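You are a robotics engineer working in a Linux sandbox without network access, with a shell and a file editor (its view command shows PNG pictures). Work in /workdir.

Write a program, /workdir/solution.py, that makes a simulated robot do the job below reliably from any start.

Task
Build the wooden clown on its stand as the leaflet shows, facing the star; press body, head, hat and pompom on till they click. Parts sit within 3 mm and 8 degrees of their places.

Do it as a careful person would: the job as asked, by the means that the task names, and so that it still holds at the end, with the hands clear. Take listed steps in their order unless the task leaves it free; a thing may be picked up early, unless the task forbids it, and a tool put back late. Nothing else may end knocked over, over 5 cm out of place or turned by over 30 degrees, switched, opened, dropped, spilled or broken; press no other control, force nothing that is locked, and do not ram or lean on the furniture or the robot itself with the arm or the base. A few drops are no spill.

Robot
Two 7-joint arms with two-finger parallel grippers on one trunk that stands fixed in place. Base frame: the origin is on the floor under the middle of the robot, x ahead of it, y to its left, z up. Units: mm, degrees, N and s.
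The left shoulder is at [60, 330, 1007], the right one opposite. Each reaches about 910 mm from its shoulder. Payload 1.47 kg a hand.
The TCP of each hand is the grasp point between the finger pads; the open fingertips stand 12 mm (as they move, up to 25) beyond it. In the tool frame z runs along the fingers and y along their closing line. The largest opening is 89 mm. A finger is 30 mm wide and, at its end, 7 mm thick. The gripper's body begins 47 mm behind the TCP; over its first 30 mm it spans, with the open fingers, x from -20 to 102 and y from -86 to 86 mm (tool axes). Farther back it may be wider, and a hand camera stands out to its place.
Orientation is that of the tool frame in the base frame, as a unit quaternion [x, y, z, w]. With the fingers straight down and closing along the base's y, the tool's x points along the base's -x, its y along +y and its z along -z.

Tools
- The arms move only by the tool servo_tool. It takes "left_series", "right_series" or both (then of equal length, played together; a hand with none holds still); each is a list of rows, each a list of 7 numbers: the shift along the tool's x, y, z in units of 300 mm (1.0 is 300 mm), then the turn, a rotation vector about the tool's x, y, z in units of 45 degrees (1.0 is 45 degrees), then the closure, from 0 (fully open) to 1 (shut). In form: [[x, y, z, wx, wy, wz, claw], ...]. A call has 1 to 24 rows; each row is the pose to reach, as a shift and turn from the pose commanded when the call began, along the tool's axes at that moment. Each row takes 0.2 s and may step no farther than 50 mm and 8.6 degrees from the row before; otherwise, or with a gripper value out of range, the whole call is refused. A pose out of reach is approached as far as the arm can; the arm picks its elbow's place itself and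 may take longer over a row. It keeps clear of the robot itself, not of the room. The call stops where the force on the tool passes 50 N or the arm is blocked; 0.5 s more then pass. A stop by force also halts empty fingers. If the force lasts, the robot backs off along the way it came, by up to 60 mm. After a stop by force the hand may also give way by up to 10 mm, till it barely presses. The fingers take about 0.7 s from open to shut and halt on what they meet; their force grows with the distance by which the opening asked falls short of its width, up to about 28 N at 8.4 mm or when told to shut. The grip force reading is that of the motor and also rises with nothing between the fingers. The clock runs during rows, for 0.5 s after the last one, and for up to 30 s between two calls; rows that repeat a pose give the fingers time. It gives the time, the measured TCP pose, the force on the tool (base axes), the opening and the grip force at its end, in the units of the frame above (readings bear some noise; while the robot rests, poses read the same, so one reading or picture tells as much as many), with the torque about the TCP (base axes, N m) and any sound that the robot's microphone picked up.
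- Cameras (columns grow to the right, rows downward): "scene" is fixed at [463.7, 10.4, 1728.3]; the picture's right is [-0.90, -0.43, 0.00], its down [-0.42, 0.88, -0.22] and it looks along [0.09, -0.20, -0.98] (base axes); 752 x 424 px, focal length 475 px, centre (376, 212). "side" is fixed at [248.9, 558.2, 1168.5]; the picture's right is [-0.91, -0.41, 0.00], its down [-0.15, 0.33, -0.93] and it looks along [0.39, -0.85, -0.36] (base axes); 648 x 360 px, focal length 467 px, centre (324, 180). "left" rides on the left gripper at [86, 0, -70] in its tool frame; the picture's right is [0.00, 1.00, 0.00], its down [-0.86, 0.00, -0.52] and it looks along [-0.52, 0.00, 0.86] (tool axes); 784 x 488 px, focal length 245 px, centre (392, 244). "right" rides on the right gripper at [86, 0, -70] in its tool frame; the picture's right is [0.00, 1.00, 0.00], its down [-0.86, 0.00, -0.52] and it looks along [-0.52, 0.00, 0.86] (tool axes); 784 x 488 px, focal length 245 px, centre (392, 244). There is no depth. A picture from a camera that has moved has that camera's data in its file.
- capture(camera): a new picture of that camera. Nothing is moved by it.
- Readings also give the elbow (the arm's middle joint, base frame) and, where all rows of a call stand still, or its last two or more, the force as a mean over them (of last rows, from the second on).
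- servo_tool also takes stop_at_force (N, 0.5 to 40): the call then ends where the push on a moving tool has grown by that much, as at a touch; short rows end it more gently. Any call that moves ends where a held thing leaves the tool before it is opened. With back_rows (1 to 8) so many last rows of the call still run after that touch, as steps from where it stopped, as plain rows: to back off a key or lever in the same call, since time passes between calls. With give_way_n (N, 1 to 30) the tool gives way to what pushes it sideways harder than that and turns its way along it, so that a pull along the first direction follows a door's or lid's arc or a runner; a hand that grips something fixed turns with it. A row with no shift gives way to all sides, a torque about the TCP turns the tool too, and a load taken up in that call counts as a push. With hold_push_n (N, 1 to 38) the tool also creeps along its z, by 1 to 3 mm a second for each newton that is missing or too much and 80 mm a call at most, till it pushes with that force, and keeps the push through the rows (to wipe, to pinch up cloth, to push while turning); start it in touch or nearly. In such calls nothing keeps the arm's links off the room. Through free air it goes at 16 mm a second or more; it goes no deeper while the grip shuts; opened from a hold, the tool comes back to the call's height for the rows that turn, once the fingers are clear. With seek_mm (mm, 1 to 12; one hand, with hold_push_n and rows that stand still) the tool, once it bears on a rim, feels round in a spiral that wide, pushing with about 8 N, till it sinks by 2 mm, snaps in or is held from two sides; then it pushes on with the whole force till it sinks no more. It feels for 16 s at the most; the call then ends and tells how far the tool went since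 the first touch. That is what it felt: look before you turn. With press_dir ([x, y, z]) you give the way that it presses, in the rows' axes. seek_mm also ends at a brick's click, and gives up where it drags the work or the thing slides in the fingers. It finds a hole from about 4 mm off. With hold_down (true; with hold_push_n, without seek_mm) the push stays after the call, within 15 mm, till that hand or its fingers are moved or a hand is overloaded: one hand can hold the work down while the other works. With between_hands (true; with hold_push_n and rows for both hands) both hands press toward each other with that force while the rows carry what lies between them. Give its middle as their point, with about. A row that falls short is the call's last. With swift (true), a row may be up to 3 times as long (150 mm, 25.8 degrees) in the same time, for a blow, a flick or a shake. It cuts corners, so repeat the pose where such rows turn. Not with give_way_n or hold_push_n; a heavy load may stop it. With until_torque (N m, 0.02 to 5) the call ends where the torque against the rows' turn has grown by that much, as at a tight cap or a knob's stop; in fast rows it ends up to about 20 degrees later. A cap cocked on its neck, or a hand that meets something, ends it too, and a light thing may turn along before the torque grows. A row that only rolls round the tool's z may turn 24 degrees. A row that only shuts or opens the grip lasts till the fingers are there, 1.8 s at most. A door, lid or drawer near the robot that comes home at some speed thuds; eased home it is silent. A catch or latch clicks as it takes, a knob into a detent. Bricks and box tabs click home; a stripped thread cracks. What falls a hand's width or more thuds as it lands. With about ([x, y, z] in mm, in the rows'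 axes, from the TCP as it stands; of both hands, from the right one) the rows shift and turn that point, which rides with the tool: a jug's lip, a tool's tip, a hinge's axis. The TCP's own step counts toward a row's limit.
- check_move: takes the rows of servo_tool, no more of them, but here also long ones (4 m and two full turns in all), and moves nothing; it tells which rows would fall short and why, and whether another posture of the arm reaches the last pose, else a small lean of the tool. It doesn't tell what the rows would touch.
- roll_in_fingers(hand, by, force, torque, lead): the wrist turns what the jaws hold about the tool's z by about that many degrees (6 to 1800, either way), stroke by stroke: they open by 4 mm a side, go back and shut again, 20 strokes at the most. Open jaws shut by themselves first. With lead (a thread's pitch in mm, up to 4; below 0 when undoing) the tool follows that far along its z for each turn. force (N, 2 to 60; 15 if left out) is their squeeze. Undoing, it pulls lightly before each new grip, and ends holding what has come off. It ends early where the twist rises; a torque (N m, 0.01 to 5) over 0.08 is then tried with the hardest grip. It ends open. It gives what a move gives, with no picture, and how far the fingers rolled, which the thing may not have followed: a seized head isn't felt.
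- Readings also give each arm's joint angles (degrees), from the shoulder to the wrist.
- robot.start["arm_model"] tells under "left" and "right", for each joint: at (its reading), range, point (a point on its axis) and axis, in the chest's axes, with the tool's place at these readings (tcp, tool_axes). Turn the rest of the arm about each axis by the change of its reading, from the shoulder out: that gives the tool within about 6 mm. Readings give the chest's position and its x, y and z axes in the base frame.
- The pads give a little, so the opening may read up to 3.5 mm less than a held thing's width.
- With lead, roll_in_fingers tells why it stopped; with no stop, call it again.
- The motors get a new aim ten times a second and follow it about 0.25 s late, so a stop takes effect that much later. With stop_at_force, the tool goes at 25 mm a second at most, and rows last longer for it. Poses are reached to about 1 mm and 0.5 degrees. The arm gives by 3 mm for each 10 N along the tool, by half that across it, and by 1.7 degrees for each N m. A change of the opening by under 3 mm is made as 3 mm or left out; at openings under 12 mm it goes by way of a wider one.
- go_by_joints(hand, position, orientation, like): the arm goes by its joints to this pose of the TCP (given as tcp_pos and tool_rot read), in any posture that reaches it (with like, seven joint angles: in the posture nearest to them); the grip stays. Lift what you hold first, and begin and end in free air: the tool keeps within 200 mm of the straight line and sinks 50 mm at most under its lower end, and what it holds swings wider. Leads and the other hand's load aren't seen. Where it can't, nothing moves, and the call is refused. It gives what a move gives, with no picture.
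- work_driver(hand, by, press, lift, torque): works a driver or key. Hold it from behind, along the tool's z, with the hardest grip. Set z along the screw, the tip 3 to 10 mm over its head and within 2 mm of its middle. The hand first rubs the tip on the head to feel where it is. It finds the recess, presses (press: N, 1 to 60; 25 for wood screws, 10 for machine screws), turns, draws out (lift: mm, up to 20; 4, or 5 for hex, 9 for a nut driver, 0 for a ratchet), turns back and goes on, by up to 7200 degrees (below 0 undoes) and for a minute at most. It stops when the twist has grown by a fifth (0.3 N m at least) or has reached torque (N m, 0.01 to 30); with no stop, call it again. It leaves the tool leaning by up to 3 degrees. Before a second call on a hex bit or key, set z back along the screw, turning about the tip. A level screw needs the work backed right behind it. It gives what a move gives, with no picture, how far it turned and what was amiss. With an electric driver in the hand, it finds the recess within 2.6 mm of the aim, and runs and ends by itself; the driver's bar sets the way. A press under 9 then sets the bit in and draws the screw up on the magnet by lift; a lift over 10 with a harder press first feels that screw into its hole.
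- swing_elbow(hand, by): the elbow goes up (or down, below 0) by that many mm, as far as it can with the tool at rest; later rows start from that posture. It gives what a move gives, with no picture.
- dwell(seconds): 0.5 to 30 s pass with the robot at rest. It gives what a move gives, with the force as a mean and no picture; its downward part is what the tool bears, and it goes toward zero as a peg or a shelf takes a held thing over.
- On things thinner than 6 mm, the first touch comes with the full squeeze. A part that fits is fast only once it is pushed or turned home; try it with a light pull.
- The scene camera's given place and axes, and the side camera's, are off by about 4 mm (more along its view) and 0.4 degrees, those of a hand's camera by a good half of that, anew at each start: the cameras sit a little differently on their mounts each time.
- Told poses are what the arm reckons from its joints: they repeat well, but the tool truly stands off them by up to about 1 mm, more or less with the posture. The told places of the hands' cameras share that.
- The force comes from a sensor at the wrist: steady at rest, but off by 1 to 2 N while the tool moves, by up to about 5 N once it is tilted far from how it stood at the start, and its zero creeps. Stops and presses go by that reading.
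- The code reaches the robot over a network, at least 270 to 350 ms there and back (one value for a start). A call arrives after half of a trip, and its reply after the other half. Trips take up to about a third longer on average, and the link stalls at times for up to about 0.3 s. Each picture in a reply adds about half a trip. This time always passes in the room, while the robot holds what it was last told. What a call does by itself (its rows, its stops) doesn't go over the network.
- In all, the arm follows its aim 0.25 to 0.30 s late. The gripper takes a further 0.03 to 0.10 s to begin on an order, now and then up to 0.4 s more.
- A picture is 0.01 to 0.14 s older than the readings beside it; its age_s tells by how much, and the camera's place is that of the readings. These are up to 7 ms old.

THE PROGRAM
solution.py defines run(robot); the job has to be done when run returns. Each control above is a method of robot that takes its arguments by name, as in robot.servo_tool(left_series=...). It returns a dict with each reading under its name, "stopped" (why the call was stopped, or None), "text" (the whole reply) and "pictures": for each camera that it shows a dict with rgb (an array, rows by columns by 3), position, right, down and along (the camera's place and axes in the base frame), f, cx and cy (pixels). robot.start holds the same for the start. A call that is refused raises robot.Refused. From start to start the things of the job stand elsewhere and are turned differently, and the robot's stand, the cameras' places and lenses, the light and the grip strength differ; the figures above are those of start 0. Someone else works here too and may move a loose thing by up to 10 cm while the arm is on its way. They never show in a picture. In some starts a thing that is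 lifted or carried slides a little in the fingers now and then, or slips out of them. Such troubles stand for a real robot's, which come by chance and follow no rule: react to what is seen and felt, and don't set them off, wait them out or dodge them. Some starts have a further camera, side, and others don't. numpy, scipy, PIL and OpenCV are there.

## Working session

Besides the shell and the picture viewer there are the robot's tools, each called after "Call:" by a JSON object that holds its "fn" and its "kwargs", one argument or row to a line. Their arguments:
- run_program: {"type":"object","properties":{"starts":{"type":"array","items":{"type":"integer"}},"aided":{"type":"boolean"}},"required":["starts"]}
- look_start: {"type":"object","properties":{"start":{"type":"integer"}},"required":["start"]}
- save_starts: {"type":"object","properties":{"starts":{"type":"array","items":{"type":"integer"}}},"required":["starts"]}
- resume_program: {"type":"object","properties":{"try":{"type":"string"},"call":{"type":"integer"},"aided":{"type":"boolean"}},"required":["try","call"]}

Start 0 reads:
time: 0.0
left_tcp_pos: [390.6, 29.6, 1081.2]
left_tool_rot: [0.0, 1.0, 0.0, 0.0]
left_force: [0.0, 0.0, 0.0]
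left_moment: [0.0, 0.0, 0.0]
left_width: 88.7
left_grasp_force: 0.2
left_joint angles: [37.1, -6.2, 4.8, 105.0, 0.5, 81.2, -138.1]
left_elbow: [73.1, 314.0, 1304.0]
right_tcp_pos: [463.1, -341.6, 1000.4]
right_tool_rot: [0.001, 1.0, 0.0, -0.001]
right_force: [0.0, 0.0, 0.0]
right_moment: [0.0, 0.0, 0.0]
right_width: 88.7
right_grasp_force: 0.0
right_joint angles: [64.1, -27.5, -56.1, 124.8, -23.6, 72.9, -161.4]
right_elbow: [51.0, -447.0, 1280.1]
chest position: [-0.0, -0.1, 1007.0]
chest axes: [[1.0, 0.0, 0.0], [0.0, 1.0, 0.0], [0.0, 0.0, 1.0]]
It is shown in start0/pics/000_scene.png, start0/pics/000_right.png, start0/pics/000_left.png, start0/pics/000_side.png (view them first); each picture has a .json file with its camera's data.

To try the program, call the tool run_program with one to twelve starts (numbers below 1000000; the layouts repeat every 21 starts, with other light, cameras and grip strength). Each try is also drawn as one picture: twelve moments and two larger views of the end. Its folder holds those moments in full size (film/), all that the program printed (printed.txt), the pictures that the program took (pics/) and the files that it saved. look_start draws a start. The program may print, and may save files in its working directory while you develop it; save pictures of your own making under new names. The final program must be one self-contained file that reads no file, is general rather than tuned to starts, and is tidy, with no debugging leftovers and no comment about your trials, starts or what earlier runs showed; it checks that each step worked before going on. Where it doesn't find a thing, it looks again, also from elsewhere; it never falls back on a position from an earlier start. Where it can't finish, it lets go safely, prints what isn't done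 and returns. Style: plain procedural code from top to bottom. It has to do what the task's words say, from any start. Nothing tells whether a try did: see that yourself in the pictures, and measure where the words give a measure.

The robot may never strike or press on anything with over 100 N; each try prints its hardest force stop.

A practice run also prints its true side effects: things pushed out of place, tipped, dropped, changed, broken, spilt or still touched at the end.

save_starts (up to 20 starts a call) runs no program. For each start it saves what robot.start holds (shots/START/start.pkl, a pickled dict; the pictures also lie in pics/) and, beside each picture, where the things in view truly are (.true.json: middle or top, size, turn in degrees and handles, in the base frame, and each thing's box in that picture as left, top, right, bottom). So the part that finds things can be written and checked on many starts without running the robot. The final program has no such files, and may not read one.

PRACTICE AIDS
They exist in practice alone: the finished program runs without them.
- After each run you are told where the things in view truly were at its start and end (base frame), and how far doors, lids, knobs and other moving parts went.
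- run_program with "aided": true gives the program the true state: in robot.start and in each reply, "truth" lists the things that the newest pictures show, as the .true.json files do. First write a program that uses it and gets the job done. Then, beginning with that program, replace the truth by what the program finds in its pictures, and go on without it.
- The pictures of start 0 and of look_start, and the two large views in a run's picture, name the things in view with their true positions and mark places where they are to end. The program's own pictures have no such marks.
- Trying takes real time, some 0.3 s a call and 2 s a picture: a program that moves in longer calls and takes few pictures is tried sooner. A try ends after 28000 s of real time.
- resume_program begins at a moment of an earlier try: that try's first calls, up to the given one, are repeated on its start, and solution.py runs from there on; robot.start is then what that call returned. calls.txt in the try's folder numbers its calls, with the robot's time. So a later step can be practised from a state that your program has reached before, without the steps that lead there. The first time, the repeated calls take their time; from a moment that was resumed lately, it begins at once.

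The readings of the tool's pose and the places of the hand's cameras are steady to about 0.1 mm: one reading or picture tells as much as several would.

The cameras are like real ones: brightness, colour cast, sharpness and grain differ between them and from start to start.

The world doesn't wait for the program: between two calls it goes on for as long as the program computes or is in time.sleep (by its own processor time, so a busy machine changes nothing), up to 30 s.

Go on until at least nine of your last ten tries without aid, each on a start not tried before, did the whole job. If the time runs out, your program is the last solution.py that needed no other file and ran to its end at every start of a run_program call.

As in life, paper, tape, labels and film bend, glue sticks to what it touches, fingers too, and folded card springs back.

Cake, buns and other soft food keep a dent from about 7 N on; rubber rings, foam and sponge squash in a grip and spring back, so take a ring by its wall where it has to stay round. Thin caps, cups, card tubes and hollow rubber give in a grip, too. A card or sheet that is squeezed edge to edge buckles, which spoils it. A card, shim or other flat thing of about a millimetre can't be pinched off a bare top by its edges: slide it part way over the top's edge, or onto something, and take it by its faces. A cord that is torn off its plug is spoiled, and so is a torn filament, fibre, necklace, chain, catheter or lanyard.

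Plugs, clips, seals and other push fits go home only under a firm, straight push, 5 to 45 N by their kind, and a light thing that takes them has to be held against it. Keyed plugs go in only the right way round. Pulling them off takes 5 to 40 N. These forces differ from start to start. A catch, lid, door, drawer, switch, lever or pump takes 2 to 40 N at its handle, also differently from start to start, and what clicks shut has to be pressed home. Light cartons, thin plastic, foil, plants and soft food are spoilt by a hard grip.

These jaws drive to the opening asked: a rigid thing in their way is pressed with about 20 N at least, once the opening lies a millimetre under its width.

```bash
cd /workdir; ls -laR . | head -50; for f in start0/pics/*.json; do echo $f; cat $f; echo; done; nproc; free -g; python3 -V
```

```text
.:
total 16
drwxr-xr-x  4 agent agent 4096 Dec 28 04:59 .
drwxr-xr-x 22 root  root  4096 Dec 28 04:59 ..
drwxr-xr-x  2 agent agent 4096 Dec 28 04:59 pics
drwxr-xr-x  3 agent agent 4096 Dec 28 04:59 start0

./pics:
total 8
drwxr-xr-x 2 agent agent 4096 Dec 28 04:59 .
drwxr-xr-x 4 agent agent 4096 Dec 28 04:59 ..

./start0:
total 12
drwxr-xr-x 3 agent agent 4096 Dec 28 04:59 .
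drwxr-xr-x 4 agent agent 4096 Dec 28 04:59 ..
drwxr-xr-x 2 agent agent 4096 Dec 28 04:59 pics

./start0/pics:
total 1916
drwxr-xr-x 2 agent agent   4096 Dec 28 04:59 .
drwxr-xr-x 3 agent agent   4096 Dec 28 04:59 ..
-rw-r--r-- 1 agent agent    192 Jan  1  1970 000_left.json
-rw-r--r-- 1 agent agent 599272 Jan  1  1970 000_left.png
-rw-r--r-- 1 agent agent    194 Jan  1  1970 000_right.json
-rw-r--r-- 1 agent agent 478269 Jan  1  1970 000_right.png
-rw-r--r-- 1 agent agent    196 Jan  1  1970 000_scene.json
-rw-r--r-- 1 agent agent 499436 Jan  1  1970 000_scene.png
-rw-r--r-- 1 agent agent    195 Jan  1  1970 000_side.json
-rw-r--r-- 1 agent agent 354363 Jan  1  1970 000_side.png
start0/pics/000_left.json
{"position": [304.9, 29.7, 1151.3], "right": [-0.0007, 1.0, -0.0008], "down": [0.8563, 0.001, 0.5164], "along": [0.5164, -0.0003, -0.8563], "f": 245.2, "cx": 392.0, "cy": 244.0, "age_s": 0.09}
start0/pics/000_right.json
{"position": [377.5, -342.0, 1070.7], "right": [0.0007, 1.0, -0.0007], "down": [0.857, -0.0002, 0.5154], "along": [0.5154, -0.0009, -0.857], "f": 245.2, "cx": 392.0, "cy": 244.0, "age_s": 0.094}
start0/pics/000_scene.json
{"position": [463.7, 10.4, 1728.3], "right": [-0.9023, -0.4311, 0.0], "down": [-0.4205, 0.8802, -0.2198], "along": [0.0948, -0.1983, -0.9755], "f": 474.9, "cx": 376.0, "cy": 212.0, "age_s": 0.115}
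start0/pics/000_side.json
{"position": [248.9, 558.2, 1168.5], "right": [-0.9099, -0.4147, 0.0], "down": [-0.15, 0.3291, -0.9323], "along": [0.3867, -0.8483, -0.3617], "f": 466.6, "cx": 324.0, "cy": 180.0, "age_s": 0.111}
2
               total        used        free      shared  buff/cache   available
Mem:               3           0           3           0           0           3
Swap:              0           0           0
Python 3.13.15
```

View /workdir/start0/pics/000_scene.png

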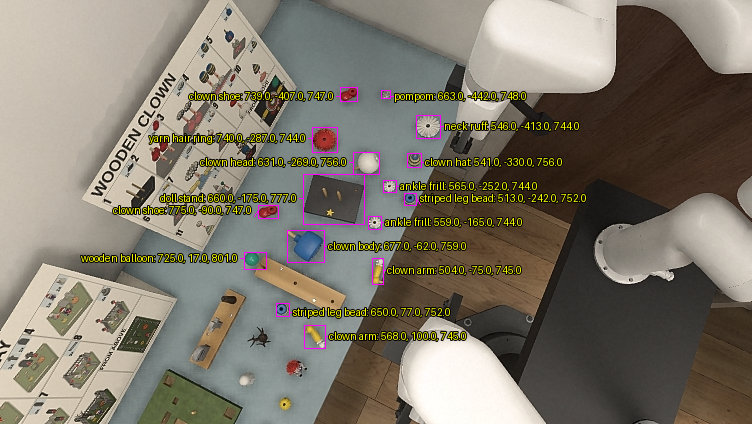

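View /workdir/start0/pics/000_right.png

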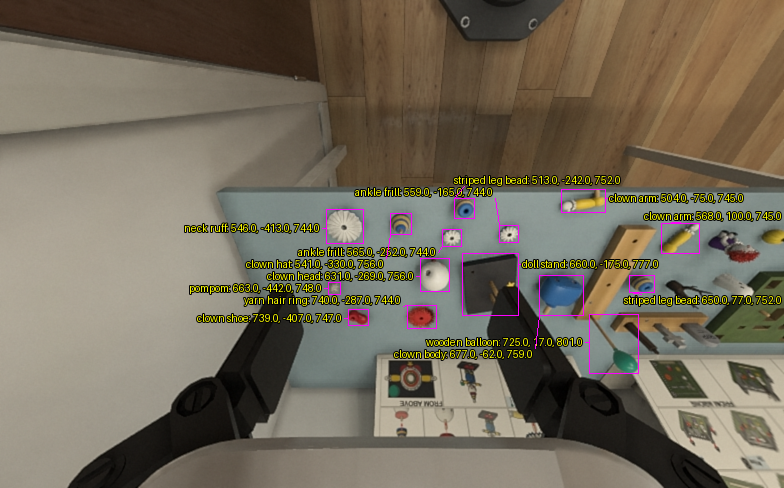

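View /workdir/start0/pics/000_left.png

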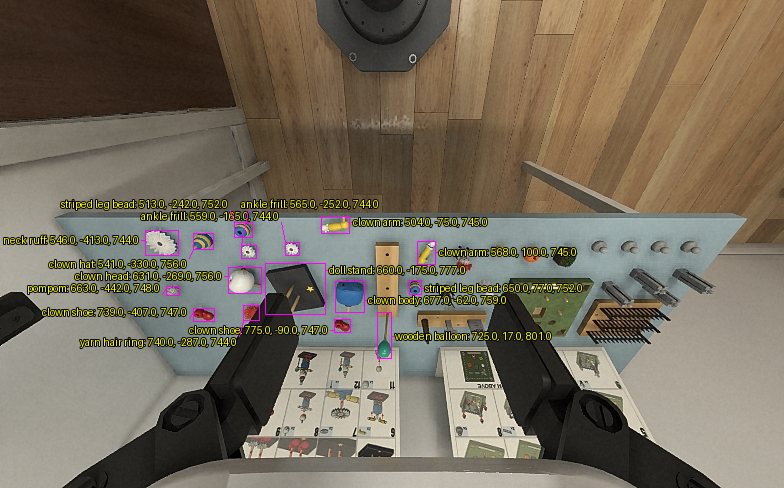

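View /workdir/start0/pics/000_side.png

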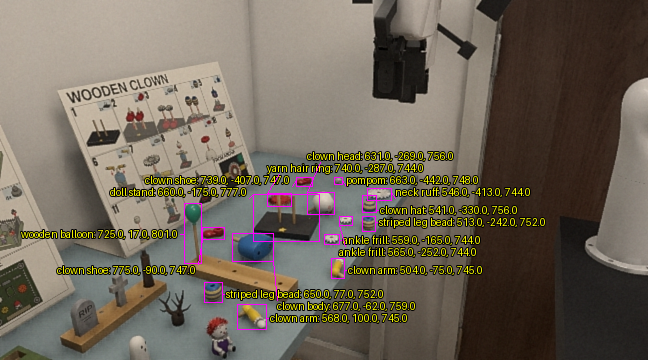

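Call:
{"fn": "save_starts", "kwargs": {
  "starts": [0,1,2,3,4,5,6,7,8,9,10,11,12,13,14,15,16,17,18,19]
}}

```text
shots/0: start.pkl, pics/000_scene.true.json, pics/000_right.true.json, pics/000_left.true.json, pics/000_side.true.json
shots/1: start.pkl, pics/000_scene.true.json, pics/000_right.true.json, pics/000_left.true.json, pics/000_side.true.json
shots/2: start.pkl, pics/000_scene.true.json, pics/000_right.true.json, pics/000_left.true.json, pics/000_side.true.json
shots/3: start.pkl, pics/000_scene.true.json, pics/000_right.true.json, pics/000_left.true.json, pics/000_side.true.json
shots/4: start.pkl, pics/000_scene.true.json, pics/000_right.true.json, pics/000_left.true.json, pics/000_side.true.json
shots/5: start.pkl, pics/000_scene.true.json, pics/000_right.true.json, pics/000_left.true.json, pics/000_side.true.json
shots/6: start.pkl, pics/000_scene.true.json, pics/000_right.true.json, pics/000_left.true.json, pics/000_side.true.json
shots/7: start.pkl, pics/000_scene.true.json, pics/000_right.true.json, pics/000_left.true.json, pics/000_side.true.json
shots/8: start.pkl, pics/000_scene.true.json, pics/000_right.true.json, pics/000_left.true.json, pics/000_side.true.json
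shots/9: start.pkl, pics/000_scene.true.json, pics/000_right.true.json, pics/000_left.true.json, pics/000_side.true.json
shots/10: start.pkl, pics/000_scene.true.json, pics/000_right.true.json, pics/000_left.true.json, pics/000_side.true.json
shots/11: start.pkl, pics/000_scene.true.json, pics/000_right.true.json, pics/000_left.true.json, pics/000_side.true.json
shots/12: start.pkl, pics/000_scene.true.json, pics/000_right.true.json, pics/000_left.true.json, pics/000_side.true.json
shots/13: start.pkl, pics/000_scene.true.json, pics/000_right.true.json, pics/000_left.true.json, pics/000_side.true.json
shots/14: start.pkl, pics/000_scene.true.json, pics/000_right.true.json, pics/000_left.true.json, pics/000_side.true.json
shots/15: start.pkl, pics/000_scene.true.json, pics/000_right.true.json, pics/000_left.true.json, pics/000_side.true.json
shots/16: start.pkl, pics/000_scene.true.json, pics/000_right.true.json, pics/000_left.true.json, pics/000_side.true.json
shots/17: start.pkl, pics/000_scene.true.json, pics/000_right.true.json, pics/000_left.true.json, pics/000_side.true.json
shots/18: start.pkl, pics/000_scene.true.json, pics/000_right.true.json, pics/000_left.true.json, pics/000_side.true.json
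shots/19: start.pkl, pics/000_scene.true.json, pics/000_right.true.json, pics/000_left.true.json, pics/000_side.true.json
```

```bash
cd /workdir; ls shots shots/0 shots/0/pics; cat shots/0/pics/*scene.true.json; pip list 2>/dev/null
```

```text
shots:
0
1
10
11
12
13
14
15
16
17
18
19
2
3
4
5
6
7
8
9

shots/0:
pics
start.pkl

shots/0/pics:
000_left.json
000_left.png
000_left.true.json
000_right.json
000_right.png
000_right.true.json
000_scene.json
000_scene.png
000_scene.true.json
000_side.json
000_side.png
000_side.true.json
{"time_s": 0.0, "things": [{"name": "doll stand", "centre": [660.0, -175.0, 777.0], "size": [112.0, 84.0, 74.0], "yaw": -168.0, "tilt": 0, "foot_top_z": [740.0, 814.0], "box": [303, 174, 364, 224]}, {"name": "clown shoe", "centre": [775.0, -90.0, 747.0], "size": [23.0, 41.0, 13.0], "yaw": 135.0, "tilt": 0, "foot_top_z": [740.0, 753.0], "box": [258, 205, 278, 218]}, {"name": "ankle frill", "centre": [559.0, -165.0, 744.0], "size": [26.0, 26.0, 8.0], "yaw": 176.0, "tilt": 0, "foot_top_z": [740.0, 748.0], "box": [368, 216, 381, 229]}, {"name": "striped leg bead", "centre": [650.0, 77.0, 752.0], "size": [26.0, 26.0, 24.0], "yaw": -154.0, "tilt": 0, "foot_top_z": [740.0, 764.0], "box": [276, 303, 289, 316]}, {"name": "clown arm", "centre": [504.0, -75.0, 745.0], "size": [52.0, 16.0, 25.0], "yaw": -81.0, "tilt": 64, "foot_top_z": [730.0, 760.0], "box": [372, 258, 383, 284]}, {"name": "clown shoe", "centre": [739.0, -407.0, 747.0], "size": [23.0, 41.0, 13.0], "yaw": 143.0, "tilt": 0, "foot_top_z": [740.0, 753.0], "box": [340, 87, 357, 101]}, {"name": "ankle frill", "centre": [565.0, -252.0, 744.0], "size": [26.0, 26.0, 8.0], "yaw": 79.0, "tilt": 0, "foot_top_z": [740.0, 748.0], "box": [383, 180, 396, 192]}, {"name": "striped leg bead", "centre": [513.0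, -242.0, 752.0], "size": [26.0, 26.0, 24.0], "yaw": -79.0, "tilt": 0, "foot_top_z": [740.0, 764.0], "box": [404, 193, 416, 205]}, {"name": "clown arm", "centre": [568.0, 100.0, 745.0], "size": [52.0, 16.0, 25.0], "yaw": 151.0, "tilt": 67, "foot_top_z": [731.0, 760.0], "box": [304, 325, 325, 348]}, {"name": "neck ruff", "centre": [546.0, -413.0, 744.0], "size": [53.0, 53.0, 8.0], "yaw": -92.0, "tilt": 0, "foot_top_z": [740.0, 748.0], "box": [416, 115, 440, 138]}, {"name": "yarn hair ring", "centre": [740.0, -287.0, 744.0], "size": [44.0, 44.0, 8.0], "yaw": -79.0, "tilt": 0, "foot_top_z": [740.0, 748.0], "box": [312, 127, 337, 152]}, {"name": "wooden balloon", "centre": [725.0, 17.0, 801.0], "size": [27.0, 27.0, 115.0], "yaw": -90.0, "tilt": 5, "foot_top_z": [742.0, 860.0], "box": [244, 252, 266, 269]}, {"name": "clown body", "centre": [677.0, -62.0, 759.0], "size": [57.0, 38.0, 76.0], "yaw": 81.0, "tilt": 90, "foot_top_z": [740.0, 778.0], "box": [287, 230, 324, 262]}, {"name": "clown head", "centre": [631.0, -269.0, 756.0], "size": [46.0, 52.0, 60.0], "yaw": 119.0, "tilt": 116, "foot_top_z": [713.0, 800.0], "box": [353, 152, 379, 174]}, {"name": "clown hat", "centre": [541.0, -330.0, 756.0], "size": [29.0, 29.0, 33.0], "yaw": 13.0, "tilt": 0, "foot_top_z": [740.0, 773.0], "box": [407, 153, 421, 167]}, {"name": "pompom", "centre": [663.0, -442.0, 748.0], "size": [17.0, 17.0, 16.0], "yaw": -4.0, "tilt": 0, "foot_top_z": [740.0, 756.0], "box": [381, 90, 390, 98]}]}
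```

```bash
cd /workdir; cat > show_truth.py <<'E'
import json,sys,glob
for s in range(20):
    d={}
    best=None
    for c in ['scene','left','right','side']:
        try: t=json.load(open(f'shots/{s}/pics/000_{c}.true.json'))
        except: continue
        for th in t['things']:
            d[(th['name'],tuple(th['centre']))]=th
    print('--',s,len(d))
    for k,th in sorted(d.items()):
        print('  ',th['name'],th['centre'],th['size'],th['yaw'],th['tilt'],th['foot_top_z'],{a:b for a,b in th.items() if a not in('name','centre','size','yaw','tilt','foot_top_z','box')})
E
python3 show_truth.py | head -150; python3 -c "
import pickle
d=pickle.load(open('shots/0/start.pkl','rb'))
for k,v in d.items():
    if k!='pictures': print(k,':',v)
print({k:list(v.keys()) for k,v in d['pictures'].items()})
"; python3 -c "
import cv2,scipy,numpy,PIL;print(cv2.__version__,scipy.__version__,numpy.__version__,PIL.__version__)"; python3 -c "import matplotlib"; python3 -c "import torch"; python3 -c "import sklearn"; which gcc g++ cc
```

```text
-- 0 16
   ankle frill [559.0, -165.0, 744.0] [26.0, 26.0, 8.0] 176.0 0 [740.0, 748.0] {}
   ankle frill [565.0, -252.0, 744.0] [26.0, 26.0, 8.0] 79.0 0 [740.0, 748.0] {}
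   clown arm [504.0, -75.0, 745.0] [52.0, 16.0, 25.0] -81.0 64 [730.0, 760.0] {}
   clown arm [568.0, 100.0, 745.0] [52.0, 16.0, 25.0] 151.0 67 [731.0, 760.0] {}
   clown body [677.0, -62.0, 759.0] [57.0, 38.0, 76.0] 81.0 90 [740.0, 778.0] {}
   clown hat [541.0, -330.0, 756.0] [29.0, 29.0, 33.0] 13.0 0 [740.0, 773.0] {}
   clown head [631.0, -269.0, 756.0] [46.0, 52.0, 60.0] 119.0 116 [713.0, 800.0] {}
   clown shoe [739.0, -407.0, 747.0] [23.0, 41.0, 13.0] 143.0 0 [740.0, 753.0] {}
   clown shoe [775.0, -90.0, 747.0] [23.0, 41.0, 13.0] 135.0 0 [740.0, 753.0] {}
   doll stand [660.0, -175.0, 777.0] [112.0, 84.0, 74.0] -168.0 0 [740.0, 814.0] {}
   neck ruff [546.0, -413.0, 744.0] [53.0, 53.0, 8.0] -92.0 0 [740.0, 748.0] {}
   pompom [663.0, -442.0, 748.0] [17.0, 17.0, 16.0] -4.0 0 [740.0, 756.0] {}
   striped leg bead [513.0, -242.0, 752.0] [26.0, 26.0, 24.0] -79.0 0 [740.0, 764.0] {}
   striped leg bead [650.0, 77.0, 752.0] [26.0, 26.0, 24.0] -154.0 0 [740.0, 764.0] {}
   wooden balloon [725.0, 17.0, 801.0] [27.0, 27.0, 115.0] -90.0 5 [742.0, 860.0] {}
   yarn hair ring [740.0, -287.0, 744.0] [44.0, 44.0, 8.0] -79.0 0 [740.0, 748.0] {}
-- 1 16
   ankle frill [698.0, -68.0, 744.0] [26.0, 26.0, 8.0] 155.0 0 [740.0, 748.0] {}
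   ankle frill [784.0, -197.0, 744.0] [26.0, 26.0, 8.0] 35.0 0 [740.0, 748.0] {}
   clown arm [537.0, -249.0, 752.0] [52.0, 16.0, 25.0] -148.0 162 [737.0, 767.0] {}
   clown arm [676.0, -383.0, 750.0] [52.0, 16.0, 25.0] -13.0 126 [735.0, 765.0] {}
   clown body [672.0, -472.0, 759.0] [57.0, 38.0, 76.0] 106.0 90 [740.0, 778.0] {}
   clown hat [605.0, -387.0, 756.0] [29.0, 29.0, 33.0] 151.0 0 [740.0, 773.0] {}
   clown head [775.0, -343.0, 756.0] [46.0, 52.0, 60.0] -22.0 116 [713.0, 800.0] {}
   clown shoe [581.0, -70.0, 747.0] [23.0, 41.0, 13.0] 67.0 0 [740.0, 753.0] {}
   clown shoe [760.0, -48.0, 747.0] [23.0, 41.0, 13.0] -97.0 0 [740.0, 753.0] {}
   doll stand [677.0, -168.0, 777.0] [112.0, 84.0, 74.0] -107.0 0 [740.0, 814.0] {}
   neck ruff [534.0, -343.0, 744.0] [53.0, 53.0, 8.0] 154.0 0 [740.0, 748.0] {}
   pompom [654.0, -292.0, 748.0] [17.0, 17.0, 16.0] 61.0 0 [740.0, 756.0] {}
   striped leg bead [535.0, -209.0, 752.0] [26.0, 26.0, 24.0] 138.0 0 [740.0, 764.0] {}
   striped leg bead [561.0, 91.0, 752.0] [26.0, 26.0, 24.0] -44.0 0 [740.0, 764.0] {}
   wooden balloon [725.0, 17.0, 801.0] [27.0, 27.0, 115.0] -90.0 5 [742.0, 860.0] {}
   yarn hair ring [777.0, -475.0, 744.0] [44.0, 44.0, 8.0] -125.0 0 [740.0, 748.0] {}
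-- 2 16
   ankle frill [528.0, -79.0, 744.0] [26.0, 26.0, 8.0] 133.0 0 [740.0, 748.0] {}
   ankle frill [582.0, -44.0, 744.0] [26.0, 26.0, 8.0] 42.0 0 [740.0, 748.0] {}
   clown arm [615.0, -28.0, 750.0] [52.0, 16.0, 25.0] 7.0 126 [735.0, 765.0] {}
   clown arm [726.0, -37.0, 750.0] [52.0, 16.0, 25.0] -46.0 126 [735.0, 765.0] {}
   clown body [758.0, -255.0, 759.0] [57.0, 38.0, 76.0] 90.0 90 [740.0, 778.0] {}
   clown hat [548.0, -388.0, 756.0] [29.0, 29.0, 33.0] 32.0 0 [740.0, 773.0] {}
   clown head [713.0, -326.0, 756.0] [46.0, 52.0, 60.0] 66.0 116 [713.0, 800.0] {}
   clown shoe [545.0, -156.0, 747.0] [23.0, 41.0, 13.0] -36.0 0 [740.0, 753.0] {}
   clown shoe [568.0, 151.0, 747.0] [23.0, 41.0, 13.0] 13.0 0 [740.0, 753.0] {}
   doll stand [680.0, -122.0, 777.0] [112.0, 84.0, 74.0] -96.0 0 [740.0, 814.0] {}
   neck ruff [578.0, -306.0, 744.0] [53.0, 53.0, 8.0] -85.0 0 [740.0, 748.0] {}
   pompom [648.0, 124.0, 748.0] [17.0, 17.0, 16.0] 103.0 0 [740.0, 756.0] {}
   striped leg bead [682.0, -5.0, 752.0] [26.0, 26.0, 24.0] -60.0 0 [740.0, 764.0] {}
   striped leg bead [815.0, 58.0, 752.0] [26.0, 26.0, 24.0] -47.0 0 [740.0, 764.0] {}
   wooden balloon [725.0, 67.0, 801.0] [27.0, 27.0, 115.0] -90.0 5 [742.0, 860.0] {}
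   yarn hair ring [585.0, -232.0, 744.0] [44.0, 44.0, 8.0] -106.0 0 [740.0, 748.0] {}
-- 3 16
   ankle frill [499.0, -104.0, 744.0] [26.0, 26.0, 8.0] 89.0 0 [740.0, 748.0] {}
   ankle frill [790.0, -111.0, 744.0] [26.0, 26.0, 8.0] 124.0 0 [740.0, 748.0] {}
   clown arm [573.0, 175.0, 745.0] [52.0, 16.0, 25.0] 116.0 67 [731.0, 760.0] {}
   clown arm [610.0, 106.0, 747.0] [52.0, 16.0, 25.0] -3.0 90 [738.0, 756.0] {}
   clown body [571.0, -117.0, 759.0] [57.0, 38.0, 76.0] 178.0 90 [740.0, 778.0] {}
   clown hat [616.0, -296.0, 756.0] [29.0, 29.0, 33.0] -162.0 0 [740.0, 773.0] {}
   clown head [776.0, -229.0, 756.0] [46.0, 52.0, 60.0] -41.0 116 [713.0, 800.0] {}
   clown shoe [631.0, -101.0, 747.0] [23.0, 41.0, 13.0] 0.0 0 [740.0, 753.0] {}
   clown shoe [777.0, 5.0, 747.0] [23.0, 41.0, 13.0] 13.0 0 [740.0, 753.0] {}
   doll stand [700.0, -95.0, 777.0] [112.0, 84.0, 74.0] -90.0 0 [740.0, 814.0] {}
   neck ruff [688.0, -403.0, 744.0] [53.0, 53.0, 8.0] -39.0 0 [740.0, 748.0] {}
   pompom [764.0, -372.0, 748.0] [17.0, 17.0, 16.0] 48.0 0 [740.0, 756.0] {}
   striped leg bead [550.0, -195.0, 752.0] [26.0, 26.0, 24.0] 173.0 0 [740.0, 764.0] {}
   striped leg bead [698.0, -230.0, 752.0] [26.0, 26.0, 24.0] 25.0 0 [740.0, 764.0] {}
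   wooden balloon [725.0, 67.0, 801.0] [27.0, 27.0, 115.0] -90.0 5 [742.0, 860.0] {}
   yarn hair ring [759.0, -294.0, 744.0] [44.0, 44.0, 8.0] -136.0 0 [740.0, 748.0] {}
-- 4 16
   ankle frill [537.0, -43.0, 744.0] [26.0, 26.0, 8.0] -142.0 0 [740.0, 748.0] {}
   ankle frill [581.0, -315.0, 744.0] [26.0, 26.0, 8.0] 121.0 0 [740.0, 748.0] {}
   clown arm [636.0, -38.0, 750.0] [52.0, 16.0, 25.0] 73.0 126 [735.0, 765.0] {}
   clown arm [759.0, 50.0, 750.0] [52.0, 16.0, 25.0] -176.0 126 [735.0, 765.0] {}
   clown body [674.0, -209.0, 759.0] [57.0, 38.0, 76.0] 86.0 90 [740.0, 778.0] {}
   clown hat [658.0, -382.0, 756.0] [29.0, 29.0, 33.0] -40.0 0 [740.0, 773.0] {}
   clown head [765.0, -288.0, 756.0] [46.0, 52.0, 60.0] -108.0 116 [713.0, 800.0] {}
   clown shoe [524.0, 100.0, 747.0] [23.0, 41.0, 13.0] 141.0 0 [740.0, 753.0] {}
   clown shoe [829.0, -401.0, 747.0] [23.0, 41.0, 13.0] 166.0 0 [740.0, 753.0] {}
   doll stand [698.0, -105.0, 777.0] [112.0, 84.0, 74.0] 173.0 0 [740.0, 814.0] {}
   neck ruff [539.0, -379.0, 744.0] [53.0, 53.0, 8.0] -173.0 0 [740.0, 748.0] {}
   pompom [796.0, -59.0, 748.0] [17.0, 17.0, 16.0] 101.0 0 [740.0, 756.0] {}
   striped leg bead [569.0, 165.0, 752.0] [26.0, 26.0, 24.0] 154.0 0 [740.0, 764.0] {}
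   striped leg bead [692.0, 136.0, 752.0] [26.0, 26.0, 24.0] -63.0 0 [740.0, 764.0] {}
   wooden balloon [725.0, 67.0, 801.0] [27.0, 27.0, 115.0] -90.0 5 [742.0, 860.0] {}
   yarn hair ring [551.0, -180.0, 744.0] [44.0, 44.0, 8.0] 29.0 0 [740.0, 748.0] {}
-- 5 16
   ankle frill [743.0, -185.0, 744.0] [26.0, 26.0, 8.0] 81.0 0 [740.0, 748.0] {}
   ankle frill [781.0, -59.0, 744.0] [26.0, 26.0, 8.0] -60.0 0 [740.0, 748.0] {}
   clown arm [569.0, 57.0, 750.0] [52.0, 16.0, 25.0] 125.0 127 [735.0, 765.0] {}
   clown arm [774.0, 105.0, 745.0] [52.0, 16.0, 25.0] 171.0 67 [731.0, 760.0] {}
   clown body [643.0, -296.0, 759.0] [57.0, 38.0, 76.0] -94.0 90 [740.0, 778.0] {}
   clown hat [765.0, -110.0, 756.0] [29.0, 29.0, 33.0] -74.0 0 [740.0, 773.0] {}
   clown head [750.0, -292.0, 756.0] [46.0, 52.0, 60.0] -152.0 116 [713.0, 800.0] {}
   clown shoe [545.0, -324.0, 747.0] [23.0, 41.0, 13.0] 89.0 0 [740.0, 753.0] {}
   clown shoe [797.0, -199.0, 747.0] [23.0, 41.0, 13.0] 175.0 0 [740.0, 753.0] {}
   doll stand [669.0, -18.0, 777.0] [112.0, 84.0, 74.0] -80.0 0 [740.0, 814.0] {}
   neck ruff [613.0, -143.0, 744.0] [53.0, 53.0, 8.0] 21.0 0 [740.0, 748.0] {}
   pompom [588.0, 53.0, 748.0] [17.0, 17.0, 16.0] 108.0 0 [740.0, 756.0] {}
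   striped leg bead [576.0, 176.0, 752.0] [26.0, 26.0, 24.0] 77.0 0 [740.0, 764.0] {}
   striped leg bead [673.0, 180.0, 752.0] [26.0, 26.0, 24.0] -120.0 0 [740.0, 764.0] {}
   wooden balloon [725.0, 117.0, 801.0] [27.0, 27.0, 115.0] -90.0 5 [742.0, 860.0] {}
   yarn hair ring [566.0, -216.0, 744.0] [44.0, 44.0, 8.0] -176.0 0 [740.0, 748.0] {}
-- 6 16
   ankle frill [539.0, 210.0, 744.0] [26.0, 26.0, 8.0] -160.0 0 [740.0, 748.0] {}
   ankle frill [599.0, -30.0, 744.0] [26.0, 26.0, 8.0] -104.0 0 [740.0, 748.0] {}
   clown arm [551.0, 17.0, 751.0] [52.0, 16.0, 25.0] -8.0 136 [736.0, 766.0] {}
   clown arm [566.0, -17.0, 752.0] [52.0, 16.0, 25.0] 114.0 162 [737.0, 767.0] {}
   clown body [717.0, -344.0, 759.0] [57.0, 38.0, 76.0] 173.0 90 [740.0, 778.0] {}
   clown hat [657.0, -219.0, 756.0] [29.0, 29.0, 33.0] 1.0 0 [740.0, 773.0] {}
   clown head [555.0, -270.0, 756.0] [46.0, 52.0, 60.0] 72.0 116 [713.0, 800.0] {}
   clown shoe [730.0, 54.0, 747.0] [23.0, 41.0, 13.0] -53.0 0 [740.0, 753.0] {}
   clown shoe [792.0, 56.0, 747.0] [23.0, 41.0, 13.0] -134.0 0 [740.0, 753.0] {}
   doll stand [726.0, -87.0, 777.0] [112.0, 84.0, 74.0] -112.0 0 [740.0, 814.0] {}
   neck ruff [584.0, -174.0, 744.0] [53.0, 53.0, 8.0] -121.0 0 [740.0, 748.0] {}
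   pompom [674.0, 47.0, 748.0] [17.0, 17.0, 16.0] -152.0 0 [740.0, 756.0] {}
   striped leg bead [622.0, 188.0, 752.0] [26.0, 26.0, 24.0] 95.0 0 [740.0, 764.0] {}
   striped leg bead [769.0, -213.0, 752.0] [26.0, 26.0, 24.0] -173.0 0 [740.0, 764.0] {}
   wooden balloon [725.0, 117.0, 801.0] [27.0, 27.0, 115.0] -90.0 5 [742.0, 860.0] {}
   yarn hair ring [620.0, -385.0, 744.0] [44.0, 44.0, 8.0] -45.0 0 [740.0, 748.0] {}
-- 7 16
   ankle frill [632.0, -171.0, 744.0] [26.0, 26.0, 8.0] -98.0 0 [740.0, 748.0] {}
   ankle frill [755.0, -305.0, 744.0] [26.0, 26.0, 8.0] 45.0 0 [740.0, 748.0] {}
   clown arm [530.0, 112.0, 745.0] [52.0, 16.0, 25.0] -9.0 67 [731.0, 760.0] {}
   clown arm [639.0, 124.0, 750.0] [52.0, 16.0, 25.0] 70.0 126 [735.0, 765.0] {}
   clown body [790.0, 21.0, 759.0] [57.0, 38.0, 76.0] -2.0 90 [740.0, 778.0] {}
   clown hat [705.0, -173.0, 756.0] [29.0, 29.0, 33.0] 108.0 0 [740.0, 773.0] {}
   clown head [606.0, -265.0, 756.0] [46.0, 52.0, 60.0] 174.0 116 [713.0, 800.0] {}
   clown shoe [518.0, -112.0, 747.0] [23.0, 41.0, 13.0] -65.0 0 [740.0, 753.0] {}
   clown shoe [768.0, -54.0, 747.0] [23.0, 41.0, 13.0] -170.0 0 [740.0, 753.0] {}
   doll stand [631.0, -70.0, 777.0] [112.0, 84.0, 74.0] 158.0 0 [740.0, 814.0] {}
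   neck ruff [527.0, -270.0, 744.0] [53.0, 53.0, 8.0] -81.0 0 [740.0, 748.0] {}
   pompom [715.0, -390.0, 748.0] [17.0, 17.0, 16.0] -99.0 0 [740.0, 756.0] {}
   striped leg bead [592.0, 30.0, 752.0] [26.0, 26.0, 24.0] -10.0 0 [740.0, 764.0] {}
   striped leg bead [781.0, -168.0, 752.0] [26.0, 26.0, 24.0] -26.0 0 [740.0, 764.0] {}
   wooden balloon [725.0, 67.0, 801.0] [27.0, 27.0, 115.0] -90.0 5 [742.0, 860.0] {}
   yarn hair ring [539.0, -342.0, 744.0] [44.0, 44.0, 8.0] -176.0 0 [740.0, 748.0] {}
-- 8 16
   ankle frill [665.0, 190.0, 744.0] [26.0, 26.0, 8.0] 106.0 0 [740.0, 748.0] {}
   ankle frill [757.0, 46.0, 744.0] [26.0, 26.0, 8.0] 51.0 0 [740.0, 748.0] {}
   clown arm [578.0, -12.0, 745.0] [52.0, 16.0, 25.0] 38.0 67 [731.0, 760.0] {}
   clown arm [629.0, -257.0, 745.0] [52.0, 16.0, 25.0] 43.0 67 [731.0, 760.0] {}
   clown body [637.0, -326.0, 759.0] [57.0, 38.0, 76.0] -154.0 90 [740.0, 778.0] {}
   clown hat [750.0, -295.0, 756.0] [29.0, 29.0, 33.0] 22.0 0 [740.0, 773.0] {}
   clown head [772.0, -46.0, 756.0] [46.0, 52.0, 60.0] -122.0 116 [713.0, 800.0] {}
   clown shoe [532.0, -30.0, 747.0] [23.0, 41.0, 13.0] -112.0 0 [740.0, 753.0] {}
   clown shoe [668.0, -142.0, 747.0] [23.0, 41.0, 13.0] 74.0 0 [740.0, 753.0] {}
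   doll stand [700.0, -45.0, 777.0] [112.0, 84.0, 74.0] -90.0 0 [740.0, 814.0] {}
   neck ruff [762.0, -195.0, 744.0] [53.0, 53.0, 8.0] -171.0 0 [740.0, 748.0] {}
   pompom [510.0, 89.0, 748.0] [17.0, 17.0, 16.0] 103.0 0 [740.0, 756.0] {}
   striped leg bead [603.0, -167.0, 752.0] [26.0, 26.0, 24.0] -131.0 0 [740.0, 764.0] {}
stopped : None
text : time: 0.0
left_tcp_pos: [390.6, 29.6, 1081.2]
left_tool_rot: [0.0, 1.0, 0.0, 0.0]
left_force: [0.0, 0.0, 0.0]
left_moment: [0.0, 0.0, 0.0]
left_width: 88.7
left_grasp_force: 0.2
left_joint angles: [37.1, -6.2, 4.8, 105.0, 0.5, 81.2, -138.1]
left_elbow: [73.1, 314.0, 1304.0]
right_tcp_pos: [463.1, -341.6, 1000.4]
right_tool_rot: [0.001, 1.0, 0.0, -0.001]
right_force: [0.0, 0.0, 0.0]
right_moment: [0.0, 0.0, 0.0]
right_width: 88.7
right_grasp_force: 0.0
right_joint angles: [64.1, -27.5, -56.1, 124.8, -23.6, 72.9, -161.4]
right_elbow: [51.0, -447.0, 1280.1]
chest position: [-0.0, -0.1, 1007.0]
chest axes: [[1.0, 0.0, 0.0], [0.0, 1.0, 0.0], [0.0, 0.0, 1.0]]
time : 0.0
left_tcp_pos : [390.6, 29.6, 1081.2]
left_tool_rot : [0.0, 1.0, 0.0, 0.0]
left_force : [0.0, 0.0, 0.0]
left_moment : [0.0, 0.0, 0.0]
left_width : 88.7
left_grasp_force : 0.2
left_joint angles : [37.1, -6.2, 4.8, 105.0, 0.5, 81.2, -138.1]
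left_elbow : [73.1, 314.0, 1304.0]
right_tcp_pos : [463.1, -341.6, 1000.4]
right_tool_rot : [0.001, 1.0, 0.0, -0.001]
right_force : [0.0, 0.0, 0.0]
right_moment : [0.0, 0.0, 0.0]
right_width : 88.7
right_grasp_force : 0.0
right_joint angles : [64.1, -27.5, -56.1, 124.8, -23.6, 72.9, -161.4]
right_elbow : [51.0, -447.0, 1280.1]
chest position : [-0.0, -0.1, 1007.0]
chest axes : [[1.0, 0.0, 0.0], [0.0, 1.0, 0.0], [0.0, 0.0, 1.0]]
arm_model : {'left': {'at': [37.13, -6.25, 4.81, 105.04, 0.53, 81.18, -138.14], 'range': [[-175.0, 175.0], [-116.0, 118.0], [-175.0, 175.0], [-3.0, 181.0], [-175.0, 175.0], [-95.0, 178.0], [-175.0, 175.0]], 'point': [[60.0, 330.0, 0.0], [60.0, 330.0, 0.0], [34.6, 349.3, 291.3], [73.4, 314.3, 297.0], [333.9, 80.2, 321.1], [333.9, 80.2, 321.1], [390.6, 29.5, 224.1]], 'axis': [[0.0, 0.0, -1.0], [0.6036, 0.7973, 0.0], [0.0868, -0.0657, -0.9941], [0.668, 0.7441, 0.0091], [-0.7363, 0.6591, 0.1532], [0.6669, 0.7451, -0.0001], [0.0, 0.0001, 1.0]], 'slides': [False, False, False, False, False, False, False], 'tcp': [390.6, 29.5, 74.3], 'tool_axes': [[-1.0, -0.0004, 0.0], [-0.0004, 1.0, -0.0001], [0.0, -0.0001, -1.0]]}, 'right': {'at': [64.05, -27.51, -56.1, 124.84, -23.62, 72.9, -161.37], 'range': [[-175.0, 175.0], [-116.0, 118.0], [-175.0, 175.0], [-3.0, 181.0], [-175.0, 175.0], [-95.0, 178.0], [-175.0, 175.0]], 'point': [[60.0, -330.0, 0.0], [60.0, -330.0, 0.0], [0.8, -451.7, 259.9], [51.3, -447.4, 273.4], [391.3, -366.0, 240.1], [391.3, -366.0, 240.1], [463.2, -341.8, 143.0]], 'axis': [[0.0, 0.0, 1.0], [-0.8992, 0.4376, 0.0], [-0.2021, -0.4154, 0.8869], [-0.1795, 0.906, 0.3834], [0.9057, 0.3043, -0.2952], [-0.3183, 0.948, 0.0007], [-0.0014, 0.0002, -1.0]], 'slides': [False, False, False, False, False, False, False], 'tcp': [463.0, -341.7, -6.8], 'tool_axes':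 [[-1.0, 0.0012, 0.0014], [0.0012, 1.0, 0.0002], [-0.0014, 0.0002, -1.0]]}}
{'scene': ['position', 'right', 'down', 'along', 'f', 'cx', 'cy', 'age_s', 'rgb'], 'right': ['position', 'right', 'down', 'along', 'f', 'cx', 'cy', 'age_s', 'rgb'], 'left': ['position', 'right', 'down', 'along', 'f', 'cx', 'cy', 'age_s', 'rgb'], 'side': ['position', 'right', 'down', 'along', 'f', 'cx', 'cy', 'age_s', 'rgb']}
4.12.0 1.16.1 2.3.5 12.3.0Traceback (most recent call last):
  File "/workdir/show_truth.py", line 12, in <module>
    print('  ',th['name'],th['centre'],th['size'],th['yaw'],th['tilt'],th['foot_top_z'],{a:b for a,b in th.items() if a not in('name','centre','size','yaw','tilt','foot_top_z','box')})
    ~~~~~^^^^^^^^^^^^^^^^^^^^^^^^^^^^^^^^^^^^^^^^^^^^^^^^^^^^^^^^^^^^^^^^^^^^^^^^^^^^^^^^^^^^^^^^^^^^^^^^^^^^^^^^^^^^^^^^^^^^^^^^^^^^^^^^^^^^^^^^^^^^^^^^^^^^^^^^^^^^^^^^^^^^^^^^^^^^^^^
BrokenPipeError: [Errno 32] Broken pipe
Traceback (most recent call last):
  File "<string>", line 1, in <module>
    import matplotlib
ModuleNotFoundError: No module named 'matplotlib'
Traceback (most recent call last):
  File "<string>", line 1, in <module>
    import torch
ModuleNotFoundError: No module named 'torch'
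Traceback (most recent call last):
  File "<string>", line 1, in <module>
    import sklearn
ModuleNotFoundError: No module named 'sklearn'
which: no gcc in (/usr/local/sbin:/usr/local/bin:/usr/sbin:/usr/bin:/sbin:/bin)
which: no g++ in (/usr/local/sbin:/usr/local/bin:/usr/sbin:/usr/bin:/sbin:/bin)
which: no cc in (/usr/local/sbin:/usr/local/bin:/usr/sbin:/usr/bin:/sbin:/bin)
```

```bash
cd /workdir; python3 -c "
from PIL import Image
for k in range(2):
    W=Image.new('RGB',(752*2,424*5))
    for i in range(10):
        W.paste(Image.open(f'shots/{k*10+i}/pics/000_scene.png'),((i%2)*752,(i//2)*424))
    W.save(f'/tmp/sc{k}.png')
"
```

```text
(no output)
```

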